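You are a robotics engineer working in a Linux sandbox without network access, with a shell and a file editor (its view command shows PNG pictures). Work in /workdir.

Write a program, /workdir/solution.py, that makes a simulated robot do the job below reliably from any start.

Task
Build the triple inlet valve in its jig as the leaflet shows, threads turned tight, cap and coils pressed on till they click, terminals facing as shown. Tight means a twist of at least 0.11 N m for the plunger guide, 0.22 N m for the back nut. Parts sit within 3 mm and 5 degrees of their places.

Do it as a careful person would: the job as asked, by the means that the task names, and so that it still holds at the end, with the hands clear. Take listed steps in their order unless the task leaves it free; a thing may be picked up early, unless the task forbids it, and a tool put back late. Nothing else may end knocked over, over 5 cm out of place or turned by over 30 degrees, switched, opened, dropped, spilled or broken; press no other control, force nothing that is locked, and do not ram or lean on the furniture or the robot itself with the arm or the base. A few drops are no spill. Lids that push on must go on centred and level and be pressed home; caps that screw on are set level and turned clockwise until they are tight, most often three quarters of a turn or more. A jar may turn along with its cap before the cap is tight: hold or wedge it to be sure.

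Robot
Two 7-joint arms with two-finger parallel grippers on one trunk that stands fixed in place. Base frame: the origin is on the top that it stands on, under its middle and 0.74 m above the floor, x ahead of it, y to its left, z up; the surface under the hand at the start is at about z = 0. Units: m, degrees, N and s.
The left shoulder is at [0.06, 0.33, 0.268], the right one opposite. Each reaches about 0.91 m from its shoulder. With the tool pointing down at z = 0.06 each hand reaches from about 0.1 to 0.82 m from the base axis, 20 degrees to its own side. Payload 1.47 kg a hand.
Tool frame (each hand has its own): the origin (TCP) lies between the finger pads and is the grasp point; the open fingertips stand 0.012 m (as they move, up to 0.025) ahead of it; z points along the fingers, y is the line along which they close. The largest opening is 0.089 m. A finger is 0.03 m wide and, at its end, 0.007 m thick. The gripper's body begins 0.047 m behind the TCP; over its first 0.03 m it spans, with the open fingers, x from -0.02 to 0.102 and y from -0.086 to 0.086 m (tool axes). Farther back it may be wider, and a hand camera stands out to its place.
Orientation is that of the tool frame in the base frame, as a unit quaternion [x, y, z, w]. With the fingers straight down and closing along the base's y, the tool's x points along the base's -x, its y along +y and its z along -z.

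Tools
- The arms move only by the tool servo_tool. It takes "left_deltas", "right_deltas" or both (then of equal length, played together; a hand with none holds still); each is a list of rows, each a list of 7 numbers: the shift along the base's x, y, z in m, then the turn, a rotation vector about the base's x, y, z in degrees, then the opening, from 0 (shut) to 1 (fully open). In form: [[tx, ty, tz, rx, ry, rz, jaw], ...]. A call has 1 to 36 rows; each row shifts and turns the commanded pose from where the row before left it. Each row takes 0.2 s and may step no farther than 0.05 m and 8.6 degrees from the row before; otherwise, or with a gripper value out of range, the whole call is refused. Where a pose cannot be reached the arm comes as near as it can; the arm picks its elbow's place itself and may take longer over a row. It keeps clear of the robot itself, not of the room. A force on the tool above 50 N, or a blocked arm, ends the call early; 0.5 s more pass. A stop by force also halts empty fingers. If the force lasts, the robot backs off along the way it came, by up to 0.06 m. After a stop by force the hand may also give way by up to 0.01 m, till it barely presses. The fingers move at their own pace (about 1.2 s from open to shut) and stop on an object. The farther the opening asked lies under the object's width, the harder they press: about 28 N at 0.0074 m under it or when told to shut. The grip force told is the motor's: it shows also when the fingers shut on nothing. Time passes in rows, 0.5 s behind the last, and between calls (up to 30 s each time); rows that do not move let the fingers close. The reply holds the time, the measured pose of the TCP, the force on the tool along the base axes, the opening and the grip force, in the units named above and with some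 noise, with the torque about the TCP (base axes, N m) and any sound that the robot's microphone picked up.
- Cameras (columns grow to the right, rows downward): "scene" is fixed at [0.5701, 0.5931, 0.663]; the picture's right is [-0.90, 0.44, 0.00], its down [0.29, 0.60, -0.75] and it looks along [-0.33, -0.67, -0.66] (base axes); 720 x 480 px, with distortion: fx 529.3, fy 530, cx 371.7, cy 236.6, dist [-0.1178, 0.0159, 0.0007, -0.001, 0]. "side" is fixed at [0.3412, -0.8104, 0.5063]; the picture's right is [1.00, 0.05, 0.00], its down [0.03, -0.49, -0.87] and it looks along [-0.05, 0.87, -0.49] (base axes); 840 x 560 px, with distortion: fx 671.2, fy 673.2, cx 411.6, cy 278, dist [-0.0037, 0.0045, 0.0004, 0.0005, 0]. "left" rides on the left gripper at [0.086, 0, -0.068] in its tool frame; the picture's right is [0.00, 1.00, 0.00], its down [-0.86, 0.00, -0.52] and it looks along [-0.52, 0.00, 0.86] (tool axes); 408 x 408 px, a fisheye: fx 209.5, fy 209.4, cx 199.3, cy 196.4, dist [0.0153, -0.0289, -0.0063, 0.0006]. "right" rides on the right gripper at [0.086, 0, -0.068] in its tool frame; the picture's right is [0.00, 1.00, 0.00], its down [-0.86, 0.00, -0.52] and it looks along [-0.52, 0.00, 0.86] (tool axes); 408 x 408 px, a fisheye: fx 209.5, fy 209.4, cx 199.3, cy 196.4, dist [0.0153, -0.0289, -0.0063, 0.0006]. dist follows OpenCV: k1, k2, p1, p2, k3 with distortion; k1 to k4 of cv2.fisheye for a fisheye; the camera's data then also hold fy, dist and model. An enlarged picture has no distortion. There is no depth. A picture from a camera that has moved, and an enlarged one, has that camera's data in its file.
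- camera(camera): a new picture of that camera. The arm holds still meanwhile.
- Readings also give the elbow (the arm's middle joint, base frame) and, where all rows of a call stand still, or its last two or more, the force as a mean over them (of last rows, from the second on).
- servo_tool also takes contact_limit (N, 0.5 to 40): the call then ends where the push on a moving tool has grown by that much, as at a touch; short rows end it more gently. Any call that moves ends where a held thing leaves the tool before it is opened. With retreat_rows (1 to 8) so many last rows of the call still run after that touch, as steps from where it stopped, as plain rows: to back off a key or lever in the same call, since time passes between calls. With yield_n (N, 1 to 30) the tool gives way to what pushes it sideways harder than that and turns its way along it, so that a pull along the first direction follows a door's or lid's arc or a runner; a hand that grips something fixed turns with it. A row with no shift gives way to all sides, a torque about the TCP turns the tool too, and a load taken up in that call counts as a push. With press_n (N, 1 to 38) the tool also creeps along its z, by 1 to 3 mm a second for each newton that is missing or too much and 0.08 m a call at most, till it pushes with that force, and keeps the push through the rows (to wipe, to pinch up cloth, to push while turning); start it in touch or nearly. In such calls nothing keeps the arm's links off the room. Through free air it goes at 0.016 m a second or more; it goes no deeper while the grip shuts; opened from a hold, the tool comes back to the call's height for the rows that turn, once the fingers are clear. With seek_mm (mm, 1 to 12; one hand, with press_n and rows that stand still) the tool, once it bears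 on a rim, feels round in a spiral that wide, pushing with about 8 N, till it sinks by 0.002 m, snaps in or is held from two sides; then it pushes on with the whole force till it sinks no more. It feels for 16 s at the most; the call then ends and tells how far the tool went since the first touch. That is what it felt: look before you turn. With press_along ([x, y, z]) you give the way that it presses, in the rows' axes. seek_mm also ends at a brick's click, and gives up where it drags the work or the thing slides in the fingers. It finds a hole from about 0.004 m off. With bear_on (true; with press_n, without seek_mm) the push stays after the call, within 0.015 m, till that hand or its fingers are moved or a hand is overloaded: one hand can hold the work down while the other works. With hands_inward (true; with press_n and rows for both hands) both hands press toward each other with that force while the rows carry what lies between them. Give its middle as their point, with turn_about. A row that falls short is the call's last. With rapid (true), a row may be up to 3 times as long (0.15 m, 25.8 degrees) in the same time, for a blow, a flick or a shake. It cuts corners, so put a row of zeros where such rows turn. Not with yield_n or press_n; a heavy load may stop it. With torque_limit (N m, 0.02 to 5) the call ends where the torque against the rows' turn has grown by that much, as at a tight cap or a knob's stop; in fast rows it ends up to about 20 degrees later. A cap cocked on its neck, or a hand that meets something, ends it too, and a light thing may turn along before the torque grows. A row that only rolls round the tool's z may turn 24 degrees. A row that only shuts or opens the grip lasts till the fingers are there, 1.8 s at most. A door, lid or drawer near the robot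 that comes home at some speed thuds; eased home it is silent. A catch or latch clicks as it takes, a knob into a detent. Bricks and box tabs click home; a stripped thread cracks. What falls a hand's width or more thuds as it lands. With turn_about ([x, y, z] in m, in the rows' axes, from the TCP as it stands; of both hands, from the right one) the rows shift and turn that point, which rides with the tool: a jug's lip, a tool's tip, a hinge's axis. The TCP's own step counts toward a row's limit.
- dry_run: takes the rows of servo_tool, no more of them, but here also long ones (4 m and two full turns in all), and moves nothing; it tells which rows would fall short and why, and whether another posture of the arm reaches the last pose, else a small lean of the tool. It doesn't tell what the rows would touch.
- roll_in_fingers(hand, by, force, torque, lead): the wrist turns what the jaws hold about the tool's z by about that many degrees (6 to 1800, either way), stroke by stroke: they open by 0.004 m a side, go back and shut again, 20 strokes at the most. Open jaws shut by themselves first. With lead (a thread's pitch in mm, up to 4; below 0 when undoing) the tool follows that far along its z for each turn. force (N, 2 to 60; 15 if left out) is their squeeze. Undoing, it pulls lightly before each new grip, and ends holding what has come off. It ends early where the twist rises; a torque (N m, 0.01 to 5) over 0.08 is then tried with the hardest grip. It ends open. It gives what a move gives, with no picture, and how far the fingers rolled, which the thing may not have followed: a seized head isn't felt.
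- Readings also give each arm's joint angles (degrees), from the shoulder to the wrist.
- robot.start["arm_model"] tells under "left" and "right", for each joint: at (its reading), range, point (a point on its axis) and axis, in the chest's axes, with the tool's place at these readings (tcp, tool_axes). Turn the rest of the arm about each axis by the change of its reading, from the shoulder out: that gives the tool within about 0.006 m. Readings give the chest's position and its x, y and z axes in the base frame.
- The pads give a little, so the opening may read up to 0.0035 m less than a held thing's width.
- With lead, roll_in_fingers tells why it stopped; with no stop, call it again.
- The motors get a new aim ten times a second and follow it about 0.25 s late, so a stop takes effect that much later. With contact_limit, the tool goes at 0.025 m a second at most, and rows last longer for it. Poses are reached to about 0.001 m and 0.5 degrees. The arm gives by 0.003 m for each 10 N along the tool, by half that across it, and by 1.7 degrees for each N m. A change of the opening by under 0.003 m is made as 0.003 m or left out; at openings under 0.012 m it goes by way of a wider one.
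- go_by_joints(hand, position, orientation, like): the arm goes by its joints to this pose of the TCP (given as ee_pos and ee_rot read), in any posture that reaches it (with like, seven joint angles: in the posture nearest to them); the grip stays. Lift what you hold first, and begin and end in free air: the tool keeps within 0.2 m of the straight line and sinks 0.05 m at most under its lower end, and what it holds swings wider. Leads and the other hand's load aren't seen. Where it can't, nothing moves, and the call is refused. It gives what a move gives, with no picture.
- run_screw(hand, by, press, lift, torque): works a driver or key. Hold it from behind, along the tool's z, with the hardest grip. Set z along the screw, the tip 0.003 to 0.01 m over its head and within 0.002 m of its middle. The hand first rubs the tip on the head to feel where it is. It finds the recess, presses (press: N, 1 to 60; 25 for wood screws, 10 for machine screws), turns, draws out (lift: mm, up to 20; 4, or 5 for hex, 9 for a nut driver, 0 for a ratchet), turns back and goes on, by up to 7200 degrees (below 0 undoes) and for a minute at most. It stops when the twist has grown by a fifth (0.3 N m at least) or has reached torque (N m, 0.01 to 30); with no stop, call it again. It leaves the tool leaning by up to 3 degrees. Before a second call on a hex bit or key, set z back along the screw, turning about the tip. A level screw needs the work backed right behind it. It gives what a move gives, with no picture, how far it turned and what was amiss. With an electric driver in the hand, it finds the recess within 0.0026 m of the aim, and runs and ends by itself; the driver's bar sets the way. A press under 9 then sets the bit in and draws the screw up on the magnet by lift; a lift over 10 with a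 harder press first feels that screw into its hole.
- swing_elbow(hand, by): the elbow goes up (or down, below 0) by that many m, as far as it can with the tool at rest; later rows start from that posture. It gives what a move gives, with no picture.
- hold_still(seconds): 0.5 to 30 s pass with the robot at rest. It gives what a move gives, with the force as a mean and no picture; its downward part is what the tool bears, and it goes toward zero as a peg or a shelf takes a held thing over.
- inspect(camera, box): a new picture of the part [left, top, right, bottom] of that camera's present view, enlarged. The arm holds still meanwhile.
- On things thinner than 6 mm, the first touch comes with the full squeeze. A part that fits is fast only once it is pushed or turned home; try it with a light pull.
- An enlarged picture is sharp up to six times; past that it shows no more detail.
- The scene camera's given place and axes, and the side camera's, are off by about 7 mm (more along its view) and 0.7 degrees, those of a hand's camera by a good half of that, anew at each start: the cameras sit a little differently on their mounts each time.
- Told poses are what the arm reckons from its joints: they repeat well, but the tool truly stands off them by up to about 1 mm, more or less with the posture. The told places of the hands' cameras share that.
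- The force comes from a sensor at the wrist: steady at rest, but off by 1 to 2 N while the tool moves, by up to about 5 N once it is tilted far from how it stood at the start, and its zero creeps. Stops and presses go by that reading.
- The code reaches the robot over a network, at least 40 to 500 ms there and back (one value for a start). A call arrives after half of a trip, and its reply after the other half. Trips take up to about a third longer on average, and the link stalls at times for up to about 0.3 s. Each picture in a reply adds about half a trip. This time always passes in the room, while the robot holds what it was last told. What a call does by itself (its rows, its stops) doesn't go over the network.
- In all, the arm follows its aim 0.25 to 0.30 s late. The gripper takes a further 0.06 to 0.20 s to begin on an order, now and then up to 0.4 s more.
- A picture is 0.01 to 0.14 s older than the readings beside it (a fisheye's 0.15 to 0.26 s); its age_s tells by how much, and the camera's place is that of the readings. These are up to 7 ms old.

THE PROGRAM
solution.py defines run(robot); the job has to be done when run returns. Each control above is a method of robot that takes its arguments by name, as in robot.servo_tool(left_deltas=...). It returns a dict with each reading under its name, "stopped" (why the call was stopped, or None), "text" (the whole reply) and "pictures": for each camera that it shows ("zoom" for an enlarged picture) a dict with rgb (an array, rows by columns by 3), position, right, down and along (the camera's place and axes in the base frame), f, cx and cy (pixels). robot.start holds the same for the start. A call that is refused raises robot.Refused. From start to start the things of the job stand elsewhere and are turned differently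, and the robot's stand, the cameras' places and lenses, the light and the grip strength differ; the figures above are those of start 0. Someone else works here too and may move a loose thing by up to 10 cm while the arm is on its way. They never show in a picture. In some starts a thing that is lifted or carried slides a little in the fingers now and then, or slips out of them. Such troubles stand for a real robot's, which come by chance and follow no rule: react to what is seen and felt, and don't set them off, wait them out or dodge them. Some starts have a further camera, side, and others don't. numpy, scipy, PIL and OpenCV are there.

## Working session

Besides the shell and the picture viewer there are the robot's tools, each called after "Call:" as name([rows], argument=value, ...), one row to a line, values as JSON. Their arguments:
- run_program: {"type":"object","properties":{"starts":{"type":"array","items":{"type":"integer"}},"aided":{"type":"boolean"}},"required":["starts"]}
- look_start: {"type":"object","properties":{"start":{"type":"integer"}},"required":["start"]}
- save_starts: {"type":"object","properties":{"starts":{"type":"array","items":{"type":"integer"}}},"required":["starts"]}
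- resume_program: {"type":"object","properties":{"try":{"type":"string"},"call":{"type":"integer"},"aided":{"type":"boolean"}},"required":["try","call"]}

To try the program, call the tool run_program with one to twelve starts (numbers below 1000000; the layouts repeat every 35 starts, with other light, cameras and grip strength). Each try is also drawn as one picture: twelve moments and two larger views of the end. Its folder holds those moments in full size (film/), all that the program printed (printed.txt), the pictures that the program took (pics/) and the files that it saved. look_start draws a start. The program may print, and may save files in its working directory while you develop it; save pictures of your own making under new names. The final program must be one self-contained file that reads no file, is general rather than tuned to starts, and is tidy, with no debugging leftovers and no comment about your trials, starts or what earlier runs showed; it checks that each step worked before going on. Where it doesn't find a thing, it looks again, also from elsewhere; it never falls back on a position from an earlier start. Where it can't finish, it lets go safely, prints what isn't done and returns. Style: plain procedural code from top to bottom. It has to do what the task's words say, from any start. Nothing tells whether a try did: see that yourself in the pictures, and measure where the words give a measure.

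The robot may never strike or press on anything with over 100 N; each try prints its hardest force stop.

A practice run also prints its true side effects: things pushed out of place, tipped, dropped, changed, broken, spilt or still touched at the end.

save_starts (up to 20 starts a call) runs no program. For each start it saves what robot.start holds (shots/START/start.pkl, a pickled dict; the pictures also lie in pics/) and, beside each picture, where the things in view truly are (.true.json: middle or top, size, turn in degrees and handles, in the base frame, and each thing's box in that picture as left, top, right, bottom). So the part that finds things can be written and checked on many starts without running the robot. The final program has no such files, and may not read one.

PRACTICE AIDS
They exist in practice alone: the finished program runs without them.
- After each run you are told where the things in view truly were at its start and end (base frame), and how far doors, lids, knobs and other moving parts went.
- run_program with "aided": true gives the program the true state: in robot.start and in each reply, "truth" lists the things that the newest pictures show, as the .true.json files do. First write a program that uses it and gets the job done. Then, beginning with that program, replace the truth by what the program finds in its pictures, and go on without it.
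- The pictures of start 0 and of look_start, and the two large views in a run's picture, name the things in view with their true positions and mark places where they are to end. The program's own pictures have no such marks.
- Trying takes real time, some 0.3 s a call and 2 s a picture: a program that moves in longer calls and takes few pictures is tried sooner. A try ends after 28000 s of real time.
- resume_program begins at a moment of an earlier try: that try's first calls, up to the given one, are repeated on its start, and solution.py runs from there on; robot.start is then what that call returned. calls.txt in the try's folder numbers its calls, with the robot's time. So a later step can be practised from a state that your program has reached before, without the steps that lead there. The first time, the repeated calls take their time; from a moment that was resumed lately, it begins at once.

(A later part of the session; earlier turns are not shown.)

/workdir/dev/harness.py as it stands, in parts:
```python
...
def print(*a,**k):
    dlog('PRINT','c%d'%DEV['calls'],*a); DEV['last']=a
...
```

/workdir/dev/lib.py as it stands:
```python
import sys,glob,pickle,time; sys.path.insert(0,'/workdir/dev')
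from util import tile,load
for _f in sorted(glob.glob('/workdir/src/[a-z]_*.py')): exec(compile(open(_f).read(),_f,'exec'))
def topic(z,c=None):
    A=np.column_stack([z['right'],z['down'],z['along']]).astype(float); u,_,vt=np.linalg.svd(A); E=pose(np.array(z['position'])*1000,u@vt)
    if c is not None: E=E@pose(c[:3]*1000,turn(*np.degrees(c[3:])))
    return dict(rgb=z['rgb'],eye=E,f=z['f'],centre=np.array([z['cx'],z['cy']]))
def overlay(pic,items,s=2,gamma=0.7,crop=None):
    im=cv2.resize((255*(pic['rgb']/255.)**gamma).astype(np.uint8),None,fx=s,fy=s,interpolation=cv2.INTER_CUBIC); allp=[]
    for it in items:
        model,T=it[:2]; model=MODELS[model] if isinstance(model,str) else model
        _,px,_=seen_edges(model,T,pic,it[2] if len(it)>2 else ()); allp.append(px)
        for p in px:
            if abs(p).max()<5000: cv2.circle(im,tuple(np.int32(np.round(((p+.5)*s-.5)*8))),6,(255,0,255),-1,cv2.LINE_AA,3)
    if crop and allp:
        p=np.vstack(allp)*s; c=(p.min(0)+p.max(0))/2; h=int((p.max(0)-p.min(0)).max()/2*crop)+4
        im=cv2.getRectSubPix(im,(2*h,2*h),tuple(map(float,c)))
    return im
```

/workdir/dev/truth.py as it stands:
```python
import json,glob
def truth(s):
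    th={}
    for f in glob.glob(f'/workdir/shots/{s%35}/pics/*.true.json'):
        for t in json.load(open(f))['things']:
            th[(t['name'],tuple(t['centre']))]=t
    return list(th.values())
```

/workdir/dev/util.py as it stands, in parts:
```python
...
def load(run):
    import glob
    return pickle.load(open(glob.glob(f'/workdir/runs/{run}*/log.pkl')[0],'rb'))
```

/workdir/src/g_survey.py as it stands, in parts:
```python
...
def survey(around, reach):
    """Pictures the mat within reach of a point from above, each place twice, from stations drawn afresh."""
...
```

```bash
cd /workdir; cat src/i_handle.py src/j_mount.py src/z_run.py
```

```text
# ---------------------------------------------------------------- picking up and putting down

def look_at(thing, hand):
    """Brings what is known of a loose thing and its neighbours up to date from a close picture."""
    kind, middle = thing['kind'], middle_of(thing)
    pic = close_up(hand, middle, MODELS[kind]['radius'] + 22)
    score, T = locate(kind, pic, [thing['pose']], 8, thing)
    if score < SURE:
        score, T = max((score + 0.02, T), search(kind, [pic], middle, 15, True, thing), key=lambda s: s[0])
    if score < LIKELY - 0.03:
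        forget(thing)
        MAP['lost'].append(middle)
        MAP['empty'].append((kind, middle))
        raise Setback('the %s is not where it was seen' % kind)
    thing.update(pose=T, score=max(score, SURE + 0.01))
    for near in THINGS:
        if near['loose'] and near is not thing and in_frame(pic, project(pic, middle_of(near)), 40):
            score, T = locate(near['kind'], pic, [near['pose']], 4, near)
            near['pose'] = T if score > LIKELY + 0.04 else near['pose']


def fit_held(hand, slack, axes):
    """Where the picture shows the held thing, in the tool's frame, and the share of its edges that it shows."""
    held = ARM[hand]['held']
    model, expected = MODELS[held['kind']], ARM[hand]['pose'] @ held['in_hand']
    pic = close_up(hand, apply(expected, model['middle']), model['radius'] + 8)
    T, share, _ = fit(model, expected, [pic], slack, [finger_blockers(pic)], axes, start=1.0)
    return inverse(pic['tool']) @ T, share


def grips_it(hand):
    arm = ARM[hand]
    return arm['grip'] > 0.8 and -5 < arm['width'] - arm['held']['grip']['width'] < 2.5


def pick_up(thing, hand, held):
    """Looks once more, takes the thing and lifts it. Gives False, untouched, if the plan no longer suits it."""
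    arm, grip, planned = ARM[hand], held['grip'], thing['pose']
    map_room()
    set_opening(hand, max(grip['width'] + 25, 55))
    travel(hand, raised(hand, above(planned @ inverse(held['in_hand']))), rest=3)
    look_at(thing, hand)
    grasp = thing['pose'] @ inverse(held['in_hand'])
    map_room(but=thing)
    opening = next((grip['width'] + extra for extra in (14, 10, 7)
                    if has_room(above(grasp, 0.5), hand_points(grip['width'], grip['width'] + extra))), None)
    if opening is None or norm(turn_of(thing['pose'] @ inverse(planned))) > 12:
        return False
    set_opening(hand, opening)
    move(hand, [above(grasp, 25)])
    if move(hand, [grasp], step=5, contact_limit=5)['stopped'] and arm['pose'][2, 3] > grasp[2, 3] + 1.5:
        forget(thing)
        MAP['lost'].append(grasp[:3, 3])
        raise Setback('the fingers met something on their way to the %s' % thing['kind'])
    set_opening(hand, grip['width'] - grip['give'])
    forget(thing)
    arm['held'] = held
    held['in_hand'] = inverse(arm['pose']) @ thing['pose']
    held['in_hand'][1, 3] -= apply(held['in_hand'], grip['line']).mean(0)[1]
    if not grips_it(hand):
        raise Setback('the fingers did not close on the %s' % thing['kind'])
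    yaw_slack = 3 if LOOKS[thing['kind']]['spin'] or abs(planned[2, 2]) < 0.9 else 0
    held['in_hand'], held['share'] = fit_held(hand, (1.5, 1.5, 0, 0, 0, yaw_slack), np.eye(3))
    if move(hand, [above(arm['pose'])], step=15, rest=0)['stopped'] or not grips_it(hand):
        raise Setback('the %s did not come up' % thing['kind'])
    map_room()
    return True


def has_slid(hand):
    """Compares the held thing's place in the fingers with where it was, and notes the new one if it has moved."""
    held, axes = ARM[hand]['held'], ARM[hand]['pose'][:3, :3]
    if not grips_it(hand):
        raise Setback('the %s slipped out of the fingers' % held['kind'])
    now, share = fit_held(hand, (2, 0.3, 0.3, 0, 3, 0), axes)
    corners = MODELS[held['kind']]['rough']
    slid = norm(apply(now, corners) - apply(held['in_hand'], corners), axis=1).mean() > 0.9 or share < 0.7 * held['share']
    if slid:
        held['in_hand'] = fit_held(hand, (4, 0.3, 4, 0, 10, 0), axes)[0]
    return slid


def let_go(hand, at):
    """Opens the fingers, notes the thing in this pose and draws the hand up."""
    arm = ARM[hand]
    held, arm['held'] = arm['held'], None
    thing = dict(kind=held['kind'], pose=at, score=1.0, loose=True)
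    THINGS.append(thing)
    set_opening(hand, held['grip']['width'] + 6)
    move(hand, [above(arm['pose'])], step=15, rest=0)
    map_room()
    return thing


def put_down(hand, goal):
    """Sets the held thing on the mat in this pose."""
    held = ARM[hand]['held']
    travel(hand, above(goal @ inverse(held['in_hand']), 30), rest=3)
    has_slid(hand)
    end = goal @ inverse(held['in_hand'])
    move(hand, [above(end, 15)])
    move(hand, [above(end, -2.5)], step=4, contact_limit=3)
    if ARM[hand]['pose'][2, 3] > end[2, 3] + 6:
        MAP['taken'].append(goal[:3, 3])
        raise Setback('something lies where the %s was to stand' % held['kind'])
    return let_go(hand, goal)


def rest_goals(kind, up, near):
    """Poses on free mat with this side up. What lies on its side gets its foot turned away from the nearer arm."""
    tipped, goals = rest_turns(kind, up)[0], []
    for spot in free_spots(near):
        outward = unit(min((spot[:2] - s for s in SHOULDER.values()), key=norm))
        turns = [turn(z=yaw) @ tipped for yaw in np.arange(0, 360, 20) + DICE.uniform(0, 20)]
        goals += [resting(kind, R, spot) for R in turns if abs(up[2]) > 0.9 or R[:2, 2] @ outward < -0.3]
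    return goals


def shift_plan(thing):
    """A move that brings a thing nearer to being mountable: stands it up if it can, or else takes it into the open."""
    kind, up = thing['kind'], thing['pose'][2, :3]
    map_room(but=thing)
    options = grasps(thing, GRIPS[kind], (0, 15, -15, 30, -30, 45, 52, 60), (0, 5, -5, 10, -10))
    rests = [np.array(r, float) for r in LOOKS[kind]['rests'] + LOOKS[kind]['odd'] if r[2] > up[2] + 0.5]
    for rest in sorted(rests, key=lambda r: -r[2]) + [up]:
        if rest is up:
            MAP['taken'].append(middle_of(thing))
        goals = rest_goals(kind, rest, middle_of(thing))
        chosen = goals and plan(thing, options, goals)
        if chosen:
            return chosen
    return None


def shift(thing):
    """Moves the thing, or else a neighbour that keeps the hands from it; gives the thing as it then lies."""
    def gap(t):
        return norm(middle_of(t) - middle_of(thing)) - MODELS[t['kind']]['radius']

    for mover in sorted((t for t in THINGS if t['loose'] and gap(t) < 90), key=lambda t: (t is not thing, gap(t)))[:3]:
        chosen = shift_plan(mover)
        if chosen:
            hand, held, goal = chosen
            moved = put_down(hand, goal) if pick_up(mover, hand, held) else mover
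            return moved if mover is thing else thing
    raise Setback('no hand can get at the %s' % thing['kind'])


def fetch(thing, goals, sweep):
    """Ends holding the thing in its mounting grip; gives the hand and the goal that it can serve."""
    for _ in range(6):
        map_room(but=thing)
        options = grasps(thing, GRIPS[thing['kind']][:1], [0], [0, 5, -5]) if thing['pose'][2, 2] > 0.98 else []
        hand, held, goal = plan(thing, options, goals, sweep) or (None, None, None)
        if hand is None:
            thing = shift(thing)
        elif pick_up(thing, hand, held):
            return hand, goal
    raise Setback('the %s could not be brought into a good grip' % thing['kind'])


def set_aside(hand):
    """Puts the held thing down on free mat, on the side that is nearest to how it hangs."""
    held = ARM[hand]['held']
    now, looks = ARM[hand]['pose'] @ held['in_hand'], LOOKS[held['kind']]
    for up in sorted(np.array(looks['rests'] + looks['odd'], float), key=lambda r: -r @ now[2, :3]):
        for goal, end in endings(hand, held, rest_goals(held['kind'], up, now[:3, 3]))[:12]:
            way = way_to(hand, above(end, 30))
            if way and reachable(hand, way + [end]):
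                return put_down(hand, goal)
    raise Setback('there is no place to put the %s down' % held['kind'])


def free_hands():
    """After a setback: draws the hands up, notes where a thing got lost and puts down what is still held."""
    for hand, arm in ARM.items():
        play(hand, still(hand, 2))
        if arm['held'] and not grips_it(hand):
            MAP['lost'].append(arm['pose'][:3, 3])
            set_opening(hand, max(arm['width'], arm['held']['grip']['width']) + 6)
            arm['held'] = None
        if arm['pose'][2, 3] < 150:
            move(hand, [above(arm['pose'])], step=10, rest=0)
        map_room()
        if arm['held']:
            set_aside(hand)


# ---------------------------------------------------------------- mounting

ANY_YAW = range(0, 360, 15)
# Heights of a part's foot in the body's frame (the body's own in the jig's). seat: when home; entry: where it first
# meets the valve; engaged: under which it has found its way in; lowest: how far the fingers take it.
# twist: what it is tightened to, in N m; soft: it bears only a light push.
PLACES = {
    'body': dict(seat=8, entry=30, engaged=10, lowest=6, yaws=[0]),
    'bracket': dict(seat=37.1, entry=54.7, engaged=39, lowest=35, yaws=[0, 180]),
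    'nut': dict(seat=46.2, entry=61.7, engaged=55, lowest=48, yaws=ANY_YAW, twist=0.3),
    'limiter': dict(seat=36.2, entry=61.7, engaged=59.5, lowest=57.8, yaws=ANY_YAW),
    'filter': dict(seat=47.2, entry=61.7, engaged=58, lowest=55.3, yaws=ANY_YAW),
    'cap': dict(seat=56.8, entry=61.7, engaged=58, lowest=54, yaws=ANY_YAW, clicks=True),
    'diaphragm': dict(seat=36.2, entry=41.8, engaged=38.5, lowest=35.8, yaws=ANY_YAW, soft=True),
    'plunger': dict(seat=42.7, entry=49.2, engaged=45.5, lowest=42, yaws=ANY_YAW, soft=True),
    'guide': dict(seat=34, entry=72.6, engaged=41, lowest=34, yaws=ANY_YAW, twist=0.16),
    'coil': dict(seat=52, entry=81, engaged=60, lowest=50, yaws=[0], clicks=True),
}
STROKE, PITCH = 120, 2.0
STEPS = [('body', (0, 0))] + [(kind, (INLET, 0)) for kind in ('bracket', 'nut', 'limiter', 'filter', 'cap')] + [
    (kind, (0, y)) for kind in ('diaphragm', 'plunger', 'guide', 'coil') for y in CUPS]


def base_of(kind):
    return all_of('jig' if kind == 'body' else 'body', loose=False)[0]


def sight_base(hand, base, spot):
    """Fits the jig or the body afresh, as this hand sees it now; gives the frame of the spot on it."""
    pic, held = close_up(hand, apply(base['pose'], (*spot, 36)), 95 if base['kind'] == 'jig' else 55), ARM[hand]['held']
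    hidden = blockers_in(pic, base) + ([(MODELS[held['kind']], pic['tool'] @ held['in_hand'])] if held else [])
    T, share, _ = fit(MODELS[base['kind']], base['pose'], [pic], (1.5, 1.5, 0, 0, 0, 0.3), [hidden], start=1.0)
    if share < 0.25:
        raise Setback('the %s cannot be made out' % base['kind'])
    for thing in THINGS:
        if thing is not base and thing['kind'] in PLACES and not thing['loose']:
            thing['pose'] = T @ inverse(base['pose']) @ thing['pose']
    base['pose'] = T
    return T @ pose((*spot, 0))


def tips_at(axis, height, width, rotation):
    """The tool pose on an axis that has its fingertips at this height."""
    return pose(axis[:3, 3] + UP * (height + tip_ahead(width)), rotation)


def lower_onto(hand, base, spot, facing):
    """Carries the held part over its place and lowers it till it is engaged; gives its axis and its foot's height."""
    arm, held = ARM[hand], ARM[hand]['held']
    place = PLACES[held['kind']]

    def tool_at(height):
        return base['pose'] @ pose((*spot, height), facing) @ inverse(held['in_hand'])

    def foot():
        return (inverse(base['pose']) @ arm['pose'] @ held['in_hand'])[2, 3]

    travel(hand, tool_at(place['entry'] + 35), rest=3)
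    if has_slid(hand):
        if tool_at(0)[2, 2] > -0.97:
            raise Setback('the %s has turned in the fingers' % held['kind'])
        move(hand, [tool_at(place['entry'] + 35)], rest=3)
    axis = sight_base(hand, base, spot)
    move(hand, [tool_at(place['entry'] + 12)], step=15)
    move(hand, [tool_at(place['entry'] + 3)], step=5)
    LINK['clicked'] = False
    move(hand, [tool_at(place['lowest'])], step=3, contact_limit=3 if 'soft' in place else 4)
    if foot() > place['engaged'] and grips_it(hand):
        play(hand, still(hand, 3), press_n=4 if 'soft' in place else 9, seek_mm=3, press_along=[0, 0, -1])
    if foot() > place['engaged'] + 3 * ('clicks' in place) or not grips_it(hand):
        raise Setback('the %s did not go into its place' % held['kind'])
    return axis, foot()


def screw_down(hand, kind, axis, height, rotation):
    """Turns the part on this axis clockwise in short strokes, until it takes the twist that it is to have."""
    place, grip = PLACES[kind], GRIPS[kind][0]
    set_opening(hand, grip['width'] + 10)
    for _ in range(20):
        move(hand, [tips_at(axis, height + grip['tip'], grip['width'], turn(z=STROKE / 2) @ rotation)], step=12, twist=20, rest=0)
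        reply = note(LINK['robot'].roll_in_fingers(hand=hand, by=STROKE, force=25, torque=place['twist'], lead=PITCH))
        if 'torque asked' in reply['text']:
            return True
        height = max(height - PITCH * STROKE / 360, place['seat'])
    return False


def press_till_click(hand):
    for force in (12, 20, 30):
        if not LINK['clicked']:
            play(hand, still(hand, 8), press_n=force, press_along=[0, 0, -1])
    return LINK['clicked']


def press_on_top(hand, kind, axis, height, rotation):
    """Pushes a part down with the fingertips; on a coil they stand astride the guide."""
    top, width = height + MODELS[kind]['rough'][:, 2].max(), 17 if kind == 'coil' else 0
    set_opening(hand, width)
    move(hand, [tips_at(axis, top + 20, width, rotation)])
    move(hand, [tips_at(axis, top + 7, width, rotation)], step=7)
    move(hand, [tips_at(axis, top - 4, width, rotation)], step=2, contact_limit=3)
    if 'clicks' in PLACES[kind]:
        press_till_click(hand)


def sight_seat(hand, thing, base, spot, rotation):
    """Draws the hand up and tells how far over its seat the thing stands; a thing that is not there counts as lost."""
    kind, place, grip = thing['kind'], PLACES[thing['kind']], GRIPS[thing['kind']][0]
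    gripped = thing['pose'] @ pose((grip['line'][0, 0], 0, max(place['lowest'] - place['seat'], 0)))
    lookout = tips_at(gripped, grip['tip'] + HOVER, 0, rotation)
    move(hand, [above(ARM[hand]['pose'], lookout[2, 3] - ARM[hand]['pose'][2, 3]), lookout], step=15, twist=20)
    set_opening(hand, 70)
    sight_base(hand, base, spot)
    pic = close_up(hand, middle_of(thing), MODELS[kind]['radius'] + 15)
    score, T = max((locate(kind, pic, [above(thing['pose'], rise)], 0, thing, (0.4, 0.4, 3, 0, 0, 4)) for rise in (0, 3, 6, 10)),
                   key=lambda s: s[0])
    if score < 0.45:
        forget(thing)
        MAP['lost'].append(middle_of(thing))
        raise Setback('the %s is not in its place' % kind)
    return T[2, 3] - thing['pose'][2, 3]


def mount(thing, spot):
    """Puts a part in its place, makes it fast in the way that it needs, and looks whether it is home."""
    kind = thing['kind']
    place, base = PLACES[kind], base_of(kind)
    goals = [base['pose'] @ pose((*spot, max(place['seat'], place['lowest'])), turn(z=yaw)) for yaw in place['yaws']]
    hand, goal = fetch(thing, goals, range(-STROKE // 2, STROKE // 2 + 1, 30) if 'twist' in place else (0,))
    facing = (inverse(base['pose']) @ goal)[:3, :3]
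    axis, height = lower_onto(hand, base, spot, facing)
    rotation, fast = down(yaw_of(ARM[hand]['pose'])), True
    if 'clicks' in place:
        fast = press_till_click(hand)
    if 'twist' in place:
        fast = screw_down(hand, kind, axis, height, rotation)
    thing = let_go(hand, axis @ pose((0, 0, place['seat']), facing))
    thing['loose'] = False
    if kind == 'diaphragm':
        press_on_top(hand, kind, axis, place['seat'], rotation)
    for again in range(3):
        rise = sight_seat(hand, thing, base, spot, rotation)
        if rise < 2.2 and (fast or again and 'clicks' in place):
            return
        if 'twist' in place:
            fast = screw_down(hand, kind, axis, place['seat'] + max(rise, 0), rotation)
        elif 'clicks' in place or kind == 'diaphragm':
            press_on_top(hand, kind, axis, place['seat'] + rise, rotation)
        else:
            break
    move(hand, [above(ARM[hand]['pose'])], step=12, rest=0)
    thing.update(pose=above(thing['pose'], rise), loose='twist' not in place and 'clicks' not in place)
    raise Setback('the %s does not go home' % kind)


# ---------------------------------------------------------------- the job

WHOLE_BENCH = (np.array([250.0, 0, 0]), 1000)


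def missing():
    return [kind for kind in LOOKS if kind != 'stand' and len(all_of(kind)) < LOOKS[kind]['count']]


def look_round():
    """Finds the jig, sets the cameras right on it, and then finds all the rest."""
    for hand in HANDS:
        move(hand, [above(ARM[hand]['pose'], TRAVEL_HEIGHT - ARM[hand]['pose'][2, 3])], rest=0)
    pics = survey(*WHOLE_BENCH)
    find_things(pics, ['jig', 'body'])
    if not all_of('jig'):
        raise Setback('the jig is not to be seen')
    map_clutter()
    for hand in HANDS[::-1]:
        calibrate(hand)
    for pic in pics:
        pic['eye'] = pic['tool'] @ ARM[pic['hand']]['mount']
    for body in all_of('body'):
        forget(body)
    find_things(pics, list(LOOKS)[1:])
    map_clutter()
    if missing():
        look_again(*WHOLE_BENCH)


def look_again(around, reach):
    find_things(survey(around, reach), missing(), odd=True)
    map_clutter()


def next_part(kind):
    """A loose part of this kind, the least troublesome and nearest one; it looks again for what has gone astray."""
    while MAP['lost'] and missing():
        look_again(MAP['lost'].pop() * (1, 1, 0), 170)
    MAP['lost'].clear()
    if not all_of(kind, loose=True) and kind in missing():
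        look_again(*WHOLE_BENCH)
    if not all_of(kind, loose=True):
        raise Setback('no loose %s is to be found' % kind)
    thing = min(all_of(kind, loose=True), key=lambda t: (t.get('tries', 0), norm(middle_of(t) - base_of(kind)['pose'][:3, 3])))
    thing['tries'] = thing.get('tries', 0) + 1
    return thing


def take_step(kind, spot):
    if not all(arm['calibrated'] for arm in ARM.values()):
        look_round()
    for thing in [t for t in THINGS if t['loose'] and floor_at(middle_of(t)) and kind == 'body' != t['kind'] and 'tries' not in t]:
        thing['tries'] = 0
        shift(thing)
    mount(next_part(kind), spot)


def run(robot):
    connect(robot)
    steps, setbacks = list(STEPS), 0
    while steps and setbacks < 8:
        try:
            if setbacks:
                free_hands()
            take_step(*steps[0])
            steps, setbacks = steps[1:], 0
        except (Setback, robot.Refused) as trouble:
            setbacks += 1
            print('Setback with the %s: %s.' % (steps[0][0], trouble))
    for _ in range(3):
        try:
            free_hands()
            for hand in HANDS:
                park(hand)
            break
        except (Setback, robot.Refused) as trouble:
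            print('Setback in clearing the hands: %s.' % trouble)
    print('Not done: %s.' % ', '.join(kind for kind, _ in steps) if steps else 'The valve is built.')
```

```bash
cd /workdir; cat dev/harness.py dev/mk.py dev/rep.sh; ls runs/021_start0 | head -50; wc runs/021_start0/log.txt
```

```text
import pickle, zlib, base64, time
DEV = dict(stop=99, state=None, calls=0, n=0, t=0)
_log = open('log.txt', 'w')
def dlog(*a):
    _print(*a, file=_log, flush=True)
class Proxy:
    def __init__(self, robot):
        self.r, self.start, self.Refused = robot, robot.start, robot.Refused
    def __getattr__(self, name):
        def call(**kw):
            DEV['calls'] += 1
            try:
                rep = getattr(self.r, name)(**kw)
            except self.Refused as e:
                dlog(DEV['calls'], name, 'REFUSED', e); raise
            DEV['t'] = rep.get('time', DEV['t'])
            hand = kw.get('hand') or ('left' if 'left_deltas' in kw else 'right')
            opts = {k: v for k, v in kw.items() if 'deltas' not in k and k != 'box'}
            if name == 'dry_run':
                dlog(DEV['calls'], name, hand, rep['text'][:170].replace('\n', ' '))
            elif name != 'inspect':
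                extra = [l for l in rep['text'].split('\n') if not l.startswith(('left_', 'right_', 'chest', 'time', 'left joints', 'right joints'))]
                dlog(DEV['calls'], 't%.0f' % DEV['t'], name[:5], hand[0], len(kw.get(hand + '_deltas', [])), opts or '', np.round(np.array(rep[hand + '_ee_pos']) * 1000, 1), 'F', rep[hand + '_contact_force'], 'T', rep[hand + '_torque'], 'w%.1f g%.0f' % (rep[hand + '_gripper_width'] * 1000, rep[hand + '_gripper_force']), 'j7 %.0f' % rep[hand + '_joint angles'][6], ' '.join(extra)[:300], 'HEARD %r' % rep['heard'] if 'heard' in rep else '')
            return rep
        return call
_connect,_take_step,_find_things,_run,_sight_seat,_lower_onto,_has_slid,_locate,_print=connect,take_step,find_things,run,sight_seat,lower_onto,has_slid,locate,print
ALL=list(STEPS)
def print(*a,**k):
    dlog('PRINT','c%d'%DEV['calls'],*a); DEV['last']=a
def connect(robot):
    robot = Proxy(robot)
    if not DEV['state']:
        return _connect(robot)
    s = pickle.loads(zlib.decompress(base64.b85decode(DEV['state'])))
    LINK.update(robot=robot,clicked=False); THINGS[:] = s['things']; MAP.update(s['map']); DEV['calls'] = s['calls']
    for h in HANDS: ARM[h].update(s['arm'][h])
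    map_clutter(); STEPS[:]=ALL[s['n']:DEV['stop']]
def run(robot):
    STEPS[:]=ALL[:DEV['stop']]
    try: _run(robot)
    except Exception:
        import traceback; tb=traceback.format_exc(); dlog(tb); print('CRASH',' '.join(tb.split('\n')[-5:])[-330:])
    _print(*DEV['last'])
    import resource; dlog('END t%.0f cpu %.0f mem %.0f'%(DEV['t'],time.process_time(),resource.getrusage(0).ru_maxrss/1000))
def take_step(kind,spot):
    n=ALL.index((kind,spot))
    if ARM['left']['calibrated'] and DEV.get('saved')!=n: dev_state(n); DEV['saved']=n
    _take_step(kind,spot)
def find_things(pics,kinds,odd=False):
    _find_things(pics,kinds,odd)
    if kinds!=['jig','body']: dev_survey(pics,kinds)
def locate(*a,**k):
    r=_locate(*a,**k); DEV.setdefault('scores',[]).append(r[0])
    if 'call' in a[1] and not a[1]['wide']: dlog('   locate',a[0],'%.2f'%r[0])
    return r
def sight_seat(hand,thing,*a):
    DEV['scores']=[]; r=_sight_seat(hand,thing,*a); dlog('SEAT',thing['kind'],hand,'rise %.1f score %.2f'%(r,max(DEV['scores']))); return r
def lower_onto(hand,*a):
    k=ARM[hand]['held']['kind']; r=_lower_onto(hand,*a); dlog('LOWER',k,hand,'foot %.1f'%r[1]); return r
def has_slid(hand):
    b=ARM[hand]['held']['in_hand']; r=_has_slid(hand)
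    if r: n=ARM[hand]['held']['in_hand']; m=MODELS[ARM[hand]['held']['kind']]['middle']; dlog('SLID',ARM[hand]['held']['kind'],(apply(n,m)-apply(b,m)).round(1),turn_of(n@inverse(b)).round(1))
    return r
def dev_state(n):
    arm = {h: dict(a, lens={k: v for k, v in a['lens'].items() if k != 'rgb'}) for h, a in ARM.items()}
    m = {k: MAP[k] for k in ('bare', 'known', 'bench', 'robot', 'lost', 'taken', 'empty')}; m['views'] = np.ones_like(MAP['views']); m['bright'] = np.round(MAP['bright'] / MAP['views'] * 3) / 3
    open('state_%d.txt' % n, 'w').write('%d %s' % (DEV['calls'], base64.b85encode(zlib.compress(pickle.dumps(dict(things=THINGS, map=m, arm=arm, n=n, calls=DEV['calls'])))).decode()))
    dlog('=== step', n, ALL[n], 'call', DEV['calls'], 'cpu %.0f' % time.process_time())
def _slim(p):
    return {k: v for k, v in p.items() if k in ('rgb', 'f', 'centre', 'hand', 'tool', 'eye', 'width', 'wide')}
def dev_survey(pics,kinds):
    DEV['n']+=1
    pickle.dump(dict(pics=[_slim(p) for p in pics], things=THINGS, map={k: MAP[k] for k in ('bare', 'bench')}), open('survey%s.pkl'%(DEV['n'] if DEV['n']>1 else ''), 'wb'))
    cv2.imwrite('map.png', cv2.applyColorMap(np.uint8(np.minimum(MAP['tight'], 300) ** .6 * 8.3)[::-1, ::-1], cv2.COLORMAP_TURBO))
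    dlog('survey', len(pics), [(t['kind'], round(float(t['score']), 2), middle_of(t)[:2].round().tolist()) for t in THINGS[3:]])
    print('survey %d pics' % len(pics), kinds if len(kinds)<9 else '', 'missing', missing())
_fit, _close_up = fit, close_up
def close_up(*a, **k):
    pic = _close_up(*a, **k); pic['call'] = DEV['calls']
    pickle.dump(_slim(pic), open('cu_%04d.pkl' % DEV['calls'], 'wb'))
    return pic
def fit(model, T, pics, slack, blockers=None, axes=np.eye(3), start=1.5):
    r = _fit(model, T, pics, slack, blockers, axes, start)
    kind = [k for k, m in MODELS.items() if m is model][0]
    if 'call' in pics[0] and not pics[0]['wide']:
        d = apply(r[0], model['middle']) - apply(T, model['middle'])
        dlog('   fit', pics[0]['call'], kind, 'share %.2f' % r[1], 'moved', (d @ pics[0]['tool'][:3, :3]).round(2), (turn_of(r[0] @ inverse(T)) @ pics[0]['tool'][:3, :3]).round(1), r[0][:3, 3].round(1))
        pickle.dump((pics[0]['call'], kind, r[0], r[1], [([k for k, m in MODELS.items() if m is b][0], P) for b, P in (blockers[0] if blockers else [])]), open('fits.pkl', 'ab'))
    return r
# usage: mk.py [stop=N] [from=RUNDIR:step] [extra.py]
import sys,glob,ast
s=''.join(open(f).read() for f in sorted(glob.glob('/workdir/src/[a-z]_*.py')))+open('/workdir/dev/harness.py').read()
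for a in sys.argv[1:]:
    if a.startswith('stop='): s+="DEV['stop']=%d\n"%int(a[5:])
    elif a.startswith('from='):
        r,n=a[5:].split(':'); c,st=open(glob.glob(f'/workdir/runs/{r}*')[0]+f'/state_{n}.txt').read().split(' ',1); s+="DEV['state']=%r\n"%st; print('resume at call',c)
    else: s+=open(a).read()
ast.parse(s); open('/workdir/solution.py','w').write(s); print(len(s))
# usage: rep.sh RUN  -> short report per start
for d in /workdir/runs/$1*; do echo "== $(basename $d) $(grep -E '^END' $d/log.txt)"; grep -E '^(SEAT|LOWER|SLID|PRINT)|seek_mm' $d/log.txt | sed -E 's/^[0-9]+ t[0-9]+ .*seek_mm.*/seek/; s/^LOWER (....)[a-z]* (.)[a-z]* foot/\1 \2/; s/^SEAT [a-z]* [a-z]* rise (.*) score 0(.*)/(\1 \2)/' | tr '\n' ' ' | cut -c1-${2:-1500}; echo; done
calls.txt
cu_0144.pkl
cu_0147.pkl
cu_0150.pkl
cu_0153.pkl
cu_0156.pkl
cu_0159.pkl
cu_0162.pkl
cu_0165.pkl
cu_0168.pkl
cu_0174.pkl
cu_0177.pkl
cu_0180.pkl
cu_0183.pkl
cu_0186.pkl
cu_0189.pkl
cu_0192.pkl
cu_0195.pkl
cu_0198.pkl
cu_0206.pkl
cu_0211.pkl
cu_0214.pkl
cu_0215.pkl
cu_0223.pkl
cu_0224.pkl
cu_0229.pkl
cu_0234.pkl
cu_0237.pkl
cu_0238.pkl
cu_0246.pkl
cu_0247.pkl
cu_0257.pkl
cu_0262.pkl
cu_0265.pkl
cu_0266.pkl
cu_0295.pkl
cu_0296.pkl
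cu_0301.pkl
cu_0331.pkl
cu_0336.pkl
cu_0339.pkl
cu_0340.pkl
cu_0348.pkl
cu_0349.pkl
cu_0354.pkl
cu_0359.pkl
cu_0362.pkl
cu_0363.pkl
cu_0371.pkl
cu_0372.pkl
  500  8454 44043 runs/021_start0/log.txt
```

```bash
cd /workdir; awk '$1>=296 && $1<=345 || /PRINT/' runs/021_start0/log.txt | cut -c1-260 | head -60; echo; grep -n -B8 -A3 "close on the diaph" runs/021_start0/log.txt | cut -c1-260; grep HEARD runs/021_start0/log.txt | cut -c1-400 | head
```

```text
PRINT c198 survey 95 pics  missing []
297 dry_run right every row is in reach
298 dry_run right every row is in reach
299 t532 servo r 2  [409.3 -50.3 137. ] F [0.0, 0.0, 0.2] T [0.02, 0.02, 0.0] w55.7 g0 j7 -5  
300 t536 servo r 18  [ 435.1 -275.9   86.3] F [-0.1, 0.1, 0.4] T [-0.01, -0.01, 0.01] w55.7 g0 j7 -22  
302 t538 servo r 2  [ 435.1 -275.9   86.3] F [0.1, 0.2, 0.7] T [-0.03, 0.02, 0.01] w32.5 g0 j7 -22  
303 t540 servo r 3  [ 435.8 -275.8   56.2] F [0.1, 0.1, 0.5] T [0.0, 0.02, 0.01] w32.5 g0 j7 -22  
304 t542 servo r 7 {'contact_limit': 5} [ 436.  -275.3   30.8] F [0.0, 0.0, 0.6] T [0.01, 0.01, 0.01] w32.5 g0 j7 -21  
305 t543 servo r 2  [ 435.8 -275.4   30.8] F [0.0, -0.1, 0.5] T [0.01, 0.01, 0.01] w8.7 g0 j7 -20  
PRINT c305 Setback with the limiter: the fingers did not close on the limiter.
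306 t544 servo l 2  [257.7 527.9 329.9] F [0.5, 0.1, 0.3] T [-0.03, 0.1, -0.01] w88.7 g0 j7 5  
307 t546 servo r 2  [ 435.8 -275.4   30.8] F [-0.2, -0.1, 0.6] T [0.02, -0.02, 0.0] w8.7 g0 j7 -20  
308 t548 servo r 2  [ 435.8 -275.4   30.8] F [-0.3, 0.1, 0.3] T [-0.01, -0.03, 0.0] w23.9 g0 j7 -20  
309 t550 servo r 6  [ 435.2 -275.9   85.7] F [-0.4, 0.1, 0.1] T [0.0, -0.04, 0.01] w23.9 g0 j7 -22  
310 t552 servo r 2  [ 435.7 -275.7   86. ] F [-0.3, 0.3, 0.4] T [-0.04, -0.04, 0.01] w88.7 g0 j7 -22  
311 dry_run right every row is in reach
312 t556 servo r 13  [ 480.  -195.2  330.3] F [-0.2, -0.3, 0.8] T [0.05, -0.01, 0.01] w88.7 g0 j7 -36  
318 dry_run right every row is in reach
319 t560 servo r 6  [ 491.8 -200.1  329.7] F [-0.1, 0.0, 0.5] T [0.01, -0.01, 0.01] w88.7 g0 j7 -44  
325 t568 servo r 27  [ 257.5 -527.6  329.7] F [-0.1, 0.0, 0.2] T [0.01, 0.0, 0.01] w88.7 g0 j7 -32  
326 t570 servo l 2  [257.7 527.9 329.9] F [0.5, 0.2, 0.2] T [-0.06, 0.11, -0.02] w88.7 g0 j7 5  
PRINT c326 survey 10 pics ['limiter'] missing []
327 dry_run right every row is in reach
328 dry_run right every row is in reach
329 t573 servo r 2  [ 257.9 -527.6  329.8] F [0.0, 0.1, 0.3] T [0.0, 0.02, 0.01] w54.7 g0 j7 -32  
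330 t578 servo r 19  [ 361.2 -322.2   85.6] F [0.0, 0.1, 0.8] T [0.0, 0.01, 0.0] w54.7 g0 j7 -28  
332 t580 servo r 2  [ 361.3 -322.2   85.7] F [0.0, 0.1, 0.5] T [0.0, 0.02, 0.0] w31.9 g0 j7 -28  
333 t581 servo r 3  [ 362.2 -323.3   56.2] F [0.0, 0.2, 0.5] T [-0.03, 0.01, 0.02] w31.9 g0 j7 -28  
334 t583 servo r 7 {'contact_limit': 5} [ 361.4 -323.7   30.6] F [-0.2, 0.0, 0.6] T [0.01, -0.01, 0.0] w31.9 g0 j7 -29  
335 t585 servo r 2  [ 361.4 -323.7   30.6] F [-0.3, -0.1, 0.8] T [0.02, -0.03, 0.01] w18.1 g20 j7 -29  
337 t587 servo r 4  [ 361.  -323.7   85.4] F [0.1, 0.2, 0.3] T [-0.01, 0.03, 0.0] w18.1 g20 j7 -28  
338 t592 servo r 20  [409.3 -49.6 135.3] F [0.2, -0.1, 0.5] T [0.02, 0.05, 0.0] w18.1 g20 j7 -5  
341 t594 servo r 3  [409.7 -49.6 112.1] F [-0.1, 0.2, 0.4] T [-0.02, 0.0, 0.0] w18.1 g20 j7 -4  
342 t595 servo r 3  [409.3 -50.1 102.3] F [0.1, -0.1, 0.4] T [0.01, 0.03, 0.02] w18.1 g19 j7 -4  
343 t597 servo r 4 {'contact_limit': 4} [409.1 -49.9  96.1] F [0.0, -0.1, 0.7] T [0.01, 0.02, 0.01] w18.1 g20 j7 -4  
344 t598 servo r 2  [409.2 -49.8  96.3] F [-0.1, 0.0, 0.5] T [-0.01, 0.0, 0.01] w23.9 g0 j7 -4  
345 t600 servo r 4  [408.6 -50.  150.9] F [-0.3, -0.1, 0.2] T [0.03, -0.03, 0.0] w23.9 g0 j7 -6  
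PRINT c489 Setback with the diaphragm: the fingers did not close on the diaphragm.
PRINT c495 CRASH   File "solution.py", line 1159, in has_slid     slid = norm(apply(now, corners) - apply(held['in_hand'], corners), axis=1).mean() > 0.9 or share < 0.7 * held['share']                                                                            

461-483 t841 servo r 36  [389.7 -77.9 168. ] F [-0.2, 0.0, 0.7] T [0.01, -0.04, 0.01] w55.7 g0 j7 -6  
462-484 t846 servo r 20  [184.1 130.1  86.8] F [-0.3, -0.2, 0.6] T [0.04, -0.03, 0.02] w55.7 g0 j7 25  
463-   fit 485 diaphragm share 0.78 moved [ 0.49 -0.43 -0.  ] [0. 0. 0.] [183.9 129.7   0. ]
464-   locate diaphragm 0.79
465-486 t848 servo r 2  [184.2 130.1  86.8] F [0.1, -0.2, 0.5] T [0.04, 0.03, 0.02] w27.6 g0 j7 25  
466-487 t849 servo r 2  [183.7 129.8  57.1] F [-0.2, 0.0, 0.6] T [0.02, -0.03, 0.01] w27.6 g0 j7 27  
467-488 t851 servo r 6 {'contact_limit': 5} [183.8 130.   32.4] F [0.0, 0.1, 0.5] T [-0.01, -0.01, 0.01] w27.6 g0 j7 30  
468-489 t854 servo r 2  [183.8 130.   32.7] F [0.0, -0.3, 0.5] T [0.06, 0.0, 0.02] w13.1 g0 j7 30 stopped in row 2 (right hand): the held thing left the tool; the commanded pose is now the measured one 
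469:PRINT c489 Setback with the diaphragm: the fingers did not close on the diaphragm.
470-490 t855 servo l 2  [257.9 528.  327.7] F [0.7, 0.7, 0.0] T [-0.14, 0.13, -0.03] w70.5 g0 j7 5  
471-491 t856 servo r 2  [183.8 130.   32.8] F [-0.1, -0.2, 0.8] T [0.03, -0.01, 0.02] w10.4 g3 j7 30  
472-492 t858 servo r 6  [183.8 129.7  87.4] F [0.1, -0.1, 0.6] T [0.02, 0.03, 0.01] w10.4 g3 j7 25  
416 t723 servo r 3 {'press_n': 9, 'seek_mm': 3, 'press_along': [0, 0, -1]} [411.  -48.3  95.7] F [0.1, 0.6, 0.9] T [0.03, 0.05, 0.02] w30.8 g28 j7 5 the right tool went since the first touch: [-0.0001, -0.0001, -0.0007] heard: snap stopped in row 3 (right hand): it sank and bears again, or is held from two sides; the commanded pose is now the measured one HEARD 'snap'
```

```bash
cd /workdir; grep -n -A3 "^300 " runs/021_start0/log.txt | cut -c1-200; sed -n '/=== step 6/,/=== step 8/p' runs/021_start0/log.txt | cut -c1-220; cat runs/021_start0/*.json 2>/dev/null | head -5; ls runs/021_start0 | grep -v -E '^(cu_|state_)'
```

```text
228:300 t536 servo r 18  [ 435.1 -275.9   86.3] F [-0.1, 0.1, 0.4] T [-0.01, -0.01, 0.01] w55.7 g0 j7 -22  
229-   fit 301 limiter share 0.78 moved [-0.26 -0.    0.  ] [0. 0. 0.] [ 435.5 -275.8    0. ]
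230-   locate limiter 0.82
231-302 t538 servo r 2  [ 435.1 -275.9   86.3] F [0.1, 0.2, 0.7] T [-0.03, 0.02, 0.01] w32.5 g0 j7 -22  
=== step 6 ('diaphragm', (0, -50.0)) call 422 cpu 59
423 t738 servo r 35  [ 258.4 -528.8  331.2] F [-0.1, 0.1, 0.7] T [0.0, -0.01, 0.01] w70.5 g0 j7 -31  
424 dry_run left every row is in reach
425 dry_run left every row is in reach
426 t740 servo l 2  [258.  527.9 328.7] F [0.9, 0.7, 0.3] T [-0.13, 0.15, -0.02] w55.3 g0 j7 8  
427 t747 servo l 31  [336.8 122.8  87.1] F [0.8, 0.8, 0.2] T [-0.15, 0.15, -0.02] w55.3 g0 j7 38  
   fit 428 diaphragm share 0.77 moved [-0.08 -0.16 -0.  ] [0. 0. 0.] [337.4 122.7   0. ]
   locate diaphragm 0.79
429 t750 servo l 2  [336.9 122.8  87.2] F [0.7, 0.8, 0.2] T [-0.15, 0.14, -0.03] w27.2 g0 j7 38  
430 t751 servo l 2  [337.5 123.4  57. ] F [0.9, 0.7, 0.2] T [-0.15, 0.15, -0.03] w27.2 g0 j7 38  
431 t753 servo l 6 {'contact_limit': 5} [337.6 123.4  32.4] F [1.0, 0.8, 0.4] T [-0.16, 0.18, -0.03] w27.2 g0 j7 39  
432 t755 servo l 2  [337.5 123.3  32.6] F [0.7, 1.0, 1.3] T [-0.15, 0.18, -0.03] w10.1 g6 j7 39  
   fit 433 diaphragm share 0.41 moved [ 0.08 -0.3  -0.  ] [ 0.  0. -0.] [337.9 123.3  -0. ]
434 t756 servo l 4  [337.5 123.1  87.4] F [0.8, 1.0, 0.1] T [-0.18, 0.16, -0.04] w10.1 g6 j7 38  
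435 t761 servo l 17  [354.7 -99.6 116.7] F [0.9, 0.7, 0.3] T [-0.13, 0.16, -0.03] w10.1 g6 j7 23  
   fit 436 diaphragm share 0.49 moved [-0.03 -0.08  0.09] [ 0.  -0.1  0. ] [355.1 -99.5  84. ]
   fit 437 body share 0.45 moved [ 0.65 -0.11 -0.  ] [-0.   0.  -0.1] [355.1 -50.2   7.5]
438 t763 servo l 3  [ 354.7 -100.    93.7] F [0.7, 0.7, 0.3] T [-0.14, 0.13, -0.03] w10.1 g6 j7 25  
439 t764 servo l 3  [ 354.7 -100.3   85. ] F [0.8, 0.8, 0.1] T [-0.16, 0.15, -0.03] w10.1 g6 j7 26  
440 t766 servo l 5 {'contact_limit': 3} [ 354.8 -100.9   76.7] F [1.0, 0.8, 0.7] T [-0.15, 0.14, -0.02] w10.1 g6 j7 26 stopped in row 5 (left hand): the force on the tool changed by as much as was asked; the commanded po
LOWER diaphragm left foot 36.6
441 t768 servo l 2  [ 354.8 -100.9   76.7] F [0.8, 0.7, 0.3] T [-0.14, 0.14, -0.02] w18.8 g0 j7 26  
442 t769 servo l 4  [ 354.3 -101.   131.1] F [0.6, 0.7, 0.0] T [-0.13, 0.12, -0.03] w18.8 g0 j7 22  
443 t771 servo l 2  [ 354.6 -101.   131.1] F [0.6, 0.6, 0.1] T [-0.12, 0.11, -0.03] w0.0 g23 j7 22  
444 t772 servo l 3  [ 356.1 -100.1  101.3] F [0.6, 0.8, 0.5] T [-0.16, 0.12, -0.03] w0.0 g23 j7 24  
445 t774 servo l 3  [ 355. -100.   88.] F [0.7, 0.6, 0.3] T [-0.12, 0.13, -0.03] w0.0 g24 j7 25  
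446 t776 servo l 7 {'contact_limit': 3} [355.4 -99.6  80.4] F [0.9, 1.5, 1.6] T [-0.15, 0.14, -0.04] w0.0 g22 j7 25 stopped in row 7 (left hand): the force on the tool changed by as much as was asked; the commanded pose 
447 t778 servo l 6  [ 354.9 -100.4  130.7] F [0.7, 0.7, 0.2] T [-0.14, 0.14, -0.04] w0.0 g23 j7 22  
448 t780 servo l 2  [ 354.8 -100.4  130.5] F [0.8, 0.8, 0.2] T [-0.16, 0.14, -0.04] w69.5 g0 j7 22  
   fit 449 body share 0.48 moved [-0.01  0.46 -0.  ] [-0.  -0.  -0.2] [354.7 -50.5   7.5]
   fit 450 diaphragm share 0.68 moved [0.16 0.43 0.42] [-0. -0. -0.] [ 354.6 -100.9   43.3]
   locate diaphragm 0.76
   fit 450 diaphragm share 0.51 moved [0.2  0.41 1.67] [-0. -0. -0.] [ 354.7 -100.9   45.1]
   locate diaphragm 0.69
   fit 450 diaphragm share 0.42 moved [0.03 0.2  1.17] [-0. -0. -0.] [ 354.8 -100.6   48.5]
   locate diaphragm 0.57
   fit 450 diaphragm share 0.36 moved [ 0.02  0.15 -0.01] [-0. -0. -0.] [ 354.8 -100.6   53.7]
   locate diaphragm 0.42
SEAT diaphragm left rise -0.4 score 0.76
=== step 7 ('diaphragm', (0, 0.0)) call 450 cpu 60
451 dry_run left every row is in reach
452 dry_run left every row is in reach
453 t783 servo l 2  [ 354.8 -100.4  130.5] F [0.7, 0.7, 0.2] T [-0.14, 0.14, -0.04] w54.7 g0 j7 22  
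454 t788 servo l 18  [437.2 105.9  87.4] F [0.8, 0.8, 0.3] T [-0.15, 0.14, -0.03] w54.7 g0 j7 0  
   fit 455 diaphragm share 0.74 moved [ 0.57 -0.25 -0.  ] [0. 0. 0.] [437.2 105.3  -0. ]
   locate diaphragm 0.79
456 t790 servo l 2  [437.2 105.9  87.4] F [0.8, 0.8, 0.3] T [-0.16, 0.13, -0.04] w26.8 g0 j7 0  
457 t791 servo l 2  [436.8 105.2  57.7] F [0.6, 0.8, 0.4] T [-0.16, 0.12, -0.03] w26.8 g0 j7 3  
458 t793 servo l 7 {'contact_limit': 5} [437.3 105.4  32.3] F [0.8, 1.0, 0.4] T [-0.18, 0.14, -0.03] w26.8 g0 j7 6  
459 t795 servo l 2  [437.3 105.1  32.7] F [0.4, 0.6, 1.2] T [-0.18, 0.17, -0.03] w10.8 g2 j7 6  
   fit 460 diaphragm share 0.61 moved [ 0.05 -0.44  0.  ] [ 0.  0. -0.] [437.6 105.5   0. ]
461 t797 servo l 4  [437.1 106.   88.3] F [1.0, 0.9, 0.0] T [-0.16, 0.17, -0.03] w10.8 g3 j7 0  
462 t800 servo l 15  [354.5 -51.2 116.8] F [1.0, 0.9, 0.2] T [-0.17, 0.18, -0.04] w10.8 g2 j7 19  
   fit 463 diaphragm share 0.60 moved [-0.18 -0.01  0.1 ] [ 0.  -0.6  0. ] [354.7 -50.6  84. ]
   fit 464 body share 0.53 moved [ 0.29 -0.32  0.  ] [ 0.  -0.  -0.1] [355.1 -50.6   7.5]
465 t803 servo l 3  [354.6 -51.5  93.1] F [0.8, 0.7, 0.1] T [-0.15, 0.15, -0.04] w10.8 g2 j7 21  
466 t804 servo l 3  [355.  -50.6  85.4] F [0.8, 0.5, 0.3] T [-0.11, 0.14, -0.03] w10.8 g2 j7 22  
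467 t806 servo l 5 {'contact_limit': 3} [354.8 -51.1  76.5] F [1.0, 0.7, 0.3] T [-0.15, 0.16, -0.03] w10.8 g3 j7 22 stopped in row 5 (left hand): the force on the tool changed by as much as was asked; the commanded pose 
LOWER diaphragm left foot 36.3
468 t807 servo l 2  [355.1 -51.1  76.4] F [0.9, 0.7, 0.2] T [-0.14, 0.17, -0.02] w18.4 g0 j7 22  
469 t809 servo l 4  [355.9 -51.2 131.7] F [1.0, 0.5, 0.2] T [-0.1, 0.17, -0.04] w18.4 g0 j7 18  
470 t810 servo l 2  [355.8 -51.2 131.4] F [0.9, 0.5, 0.1] T [-0.11, 0.16, -0.04] w0.0 g23 j7 18  
471 t812 servo l 3  [354.8 -50.3 100.4] F [0.8, 0.7, 0.2] T [-0.13, 0.15, -0.03] w0.0 g23 j7 20  
472 t813 servo l 3  [355.1 -50.5  88.2] F [0.8, 0.7, -0.1] T [-0.13, 0.14, -0.04] w0.0 g22 j7 21  
473 t815 servo l 7 {'contact_limit': 3} [354.9 -51.3  80.9] F [0.6, 1.1, 1.2] T [-0.14, 0.17, -0.03] w0.0 g22 j7 22 stopped in row 7 (left hand): the force on the tool changed by as much as was asked; the commanded pose 
474 t817 servo l 6  [355.4 -50.8 130.7] F [0.9, 0.8, 0.2] T [-0.16, 0.16, -0.04] w0.0 g23 j7 18  
475 t820 servo l 2  [355.4 -50.8 130.6] F [0.8, 0.8, 0.2] T [-0.16, 0.15, -0.04] w70.5 g0 j7 18  
   fit 476 body share 0.53 moved [-0.13 -0.16 -0.  ] [ 0.  0. -0.] [355.2 -50.5   7.5]
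   fit 477 diaphragm share 0.71 moved [ 0.1   0.47 -0.2 ] [-0. -0.  0.] [354.8 -50.8  43.9]
   locate diaphragm 0.75
   fit 477 diaphragm share 0.71 moved [0.17 0.46 2.65] [-0. -0.  0.] [354.9 -50.9  44.1]
   locate diaphragm 0.75
   fit 477 diaphragm share 0.48 moved [0.17 0.37 2.01] [-0. -0.  0.] [354.9 -50.8  47.7]
   locate diaphragm 0.63
   fit 477 diaphragm share 0.35 moved [-0.    0.17  0.58] [-0. -0.  0.] [355.  -50.6  53.1]
   locate diaphragm 0.46
SEAT diaphragm left rise 0.3 score 0.75
=== step 8 ('diaphragm', (0, 50.0)) call 477 cpu 61
calls.txt
film
film.png
fits.pkl
log.txt
map.png
pics
printed.txt
solution.py
survey.pkl
survey2.pkl
```

```bash
cd /workdir; cat dev/test_find.py; python3 -c "
import pickle
s=pickle.load(open('runs/021_start0/survey.pkl','rb'))
print(len(s['pics']), {p['rgb'].shape for p in s['pics']}, [round(p['f']) for p in s['pics'][:6]])
"; ls runs; du -sh runs; df -h /workdir | tail -1; free -m
```

```text
exec(open('/workdir/dev/lib.py').read())
from truth import truth
NAMES={'triple valve body':'body','valve diaphragm':'diaphragm','valve plunger':'plunger','valve bracket':'bracket','flow limiter':'limiter','basket filter':'filter','plunger guide':'guide','valve coil':'coil','back nut':'nut'}
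def report(s):
    tr=[(NAMES.get(t['name'],t['name']),np.array(t['centre'])*1000) for t in truth(s)]; used=set(); out=[]
    for t in THINGS:
        if t['kind'] in ('mast','column'): continue
        m=middle_of(t); d=[(norm(m[:2]-c[:2]),k) for k,(n,c) in enumerate(tr) if n==t['kind']]
        if d and min(d)[0]<15: used.add(min(d)[1]); out.append('%s %.2f/%.0f%s'%(t['kind'][:4],t['score'],min(d)[0],'' if t['pose'][2,2]>.9 else '(up%.1f)'%t['pose'][2,2]))
        else: out.append('?%s %.2f@%d,%d%s'%(t['kind'][:4],t['score'],m[0],m[1],'' if t['pose'][2,2]>.9 else '(up%.1f)'%t['pose'][2,2]))
    print(s,' '.join(out)); print('   MISSED',[(n,c.round().tolist()) for k,(n,c) in enumerate(tr) if k not in used])
if __name__=='__main__':
  for run in sys.argv[1:]:
    s=int(run.split('start')[1]); D=pickle.load(open(f'/workdir/runs/{run}/survey.pkl','rb')); THINGS[:]=D['things']; pics=D['pics']
    ts=[]; forget(all_of('jig')[0]); MAP.clear(); MAP.update(robot=np.zeros((1,3)),empty=[]); note_ground(pics)
    for k in LOOKS:
        t0=time.time(); find_things(pics,[k]); ts.append('%s %.0f'%(k[:4],time.time()-t0))
    print(len(pics),ts); report(s)
    map_clutter(); cv2.imwrite(f'/workdir/runs/{run}/map.png',cv2.applyColorMap(np.uint8(np.minimum(MAP['tight'],300)**.6*8.3)[::-1,::-1],cv2.COLORMAP_TURBO))
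    pickle.dump(THINGS,open(f'/workdir/runs/{run}/things.pkl','wb'))
95 {(408, 408, 3)} [482, 479, 656, 655, 258, 482]
003_start2
004_start0
005_start0
006_start0
007_start0
008_start0
009_start12
009_start27
009_start3
009_start8
010_start12
010_start27
010_start3
010_start8
011_start0
012_start0
013_start0
013_start12
013_start17
013_start27
013_start33
013_start9
014_start0
015_start0
016_start0
017_start0
018_start0
019_start0
020_start0
020_start12
020_start17
020_start9
021_start0
1.3G	runs
/dev/vda        252G  2.8G   79G   4% /
               total        used        free      shared  buff/cache   available
Mem:            3984         358        3516          13         333        3626
Swap:              0           0           0
```

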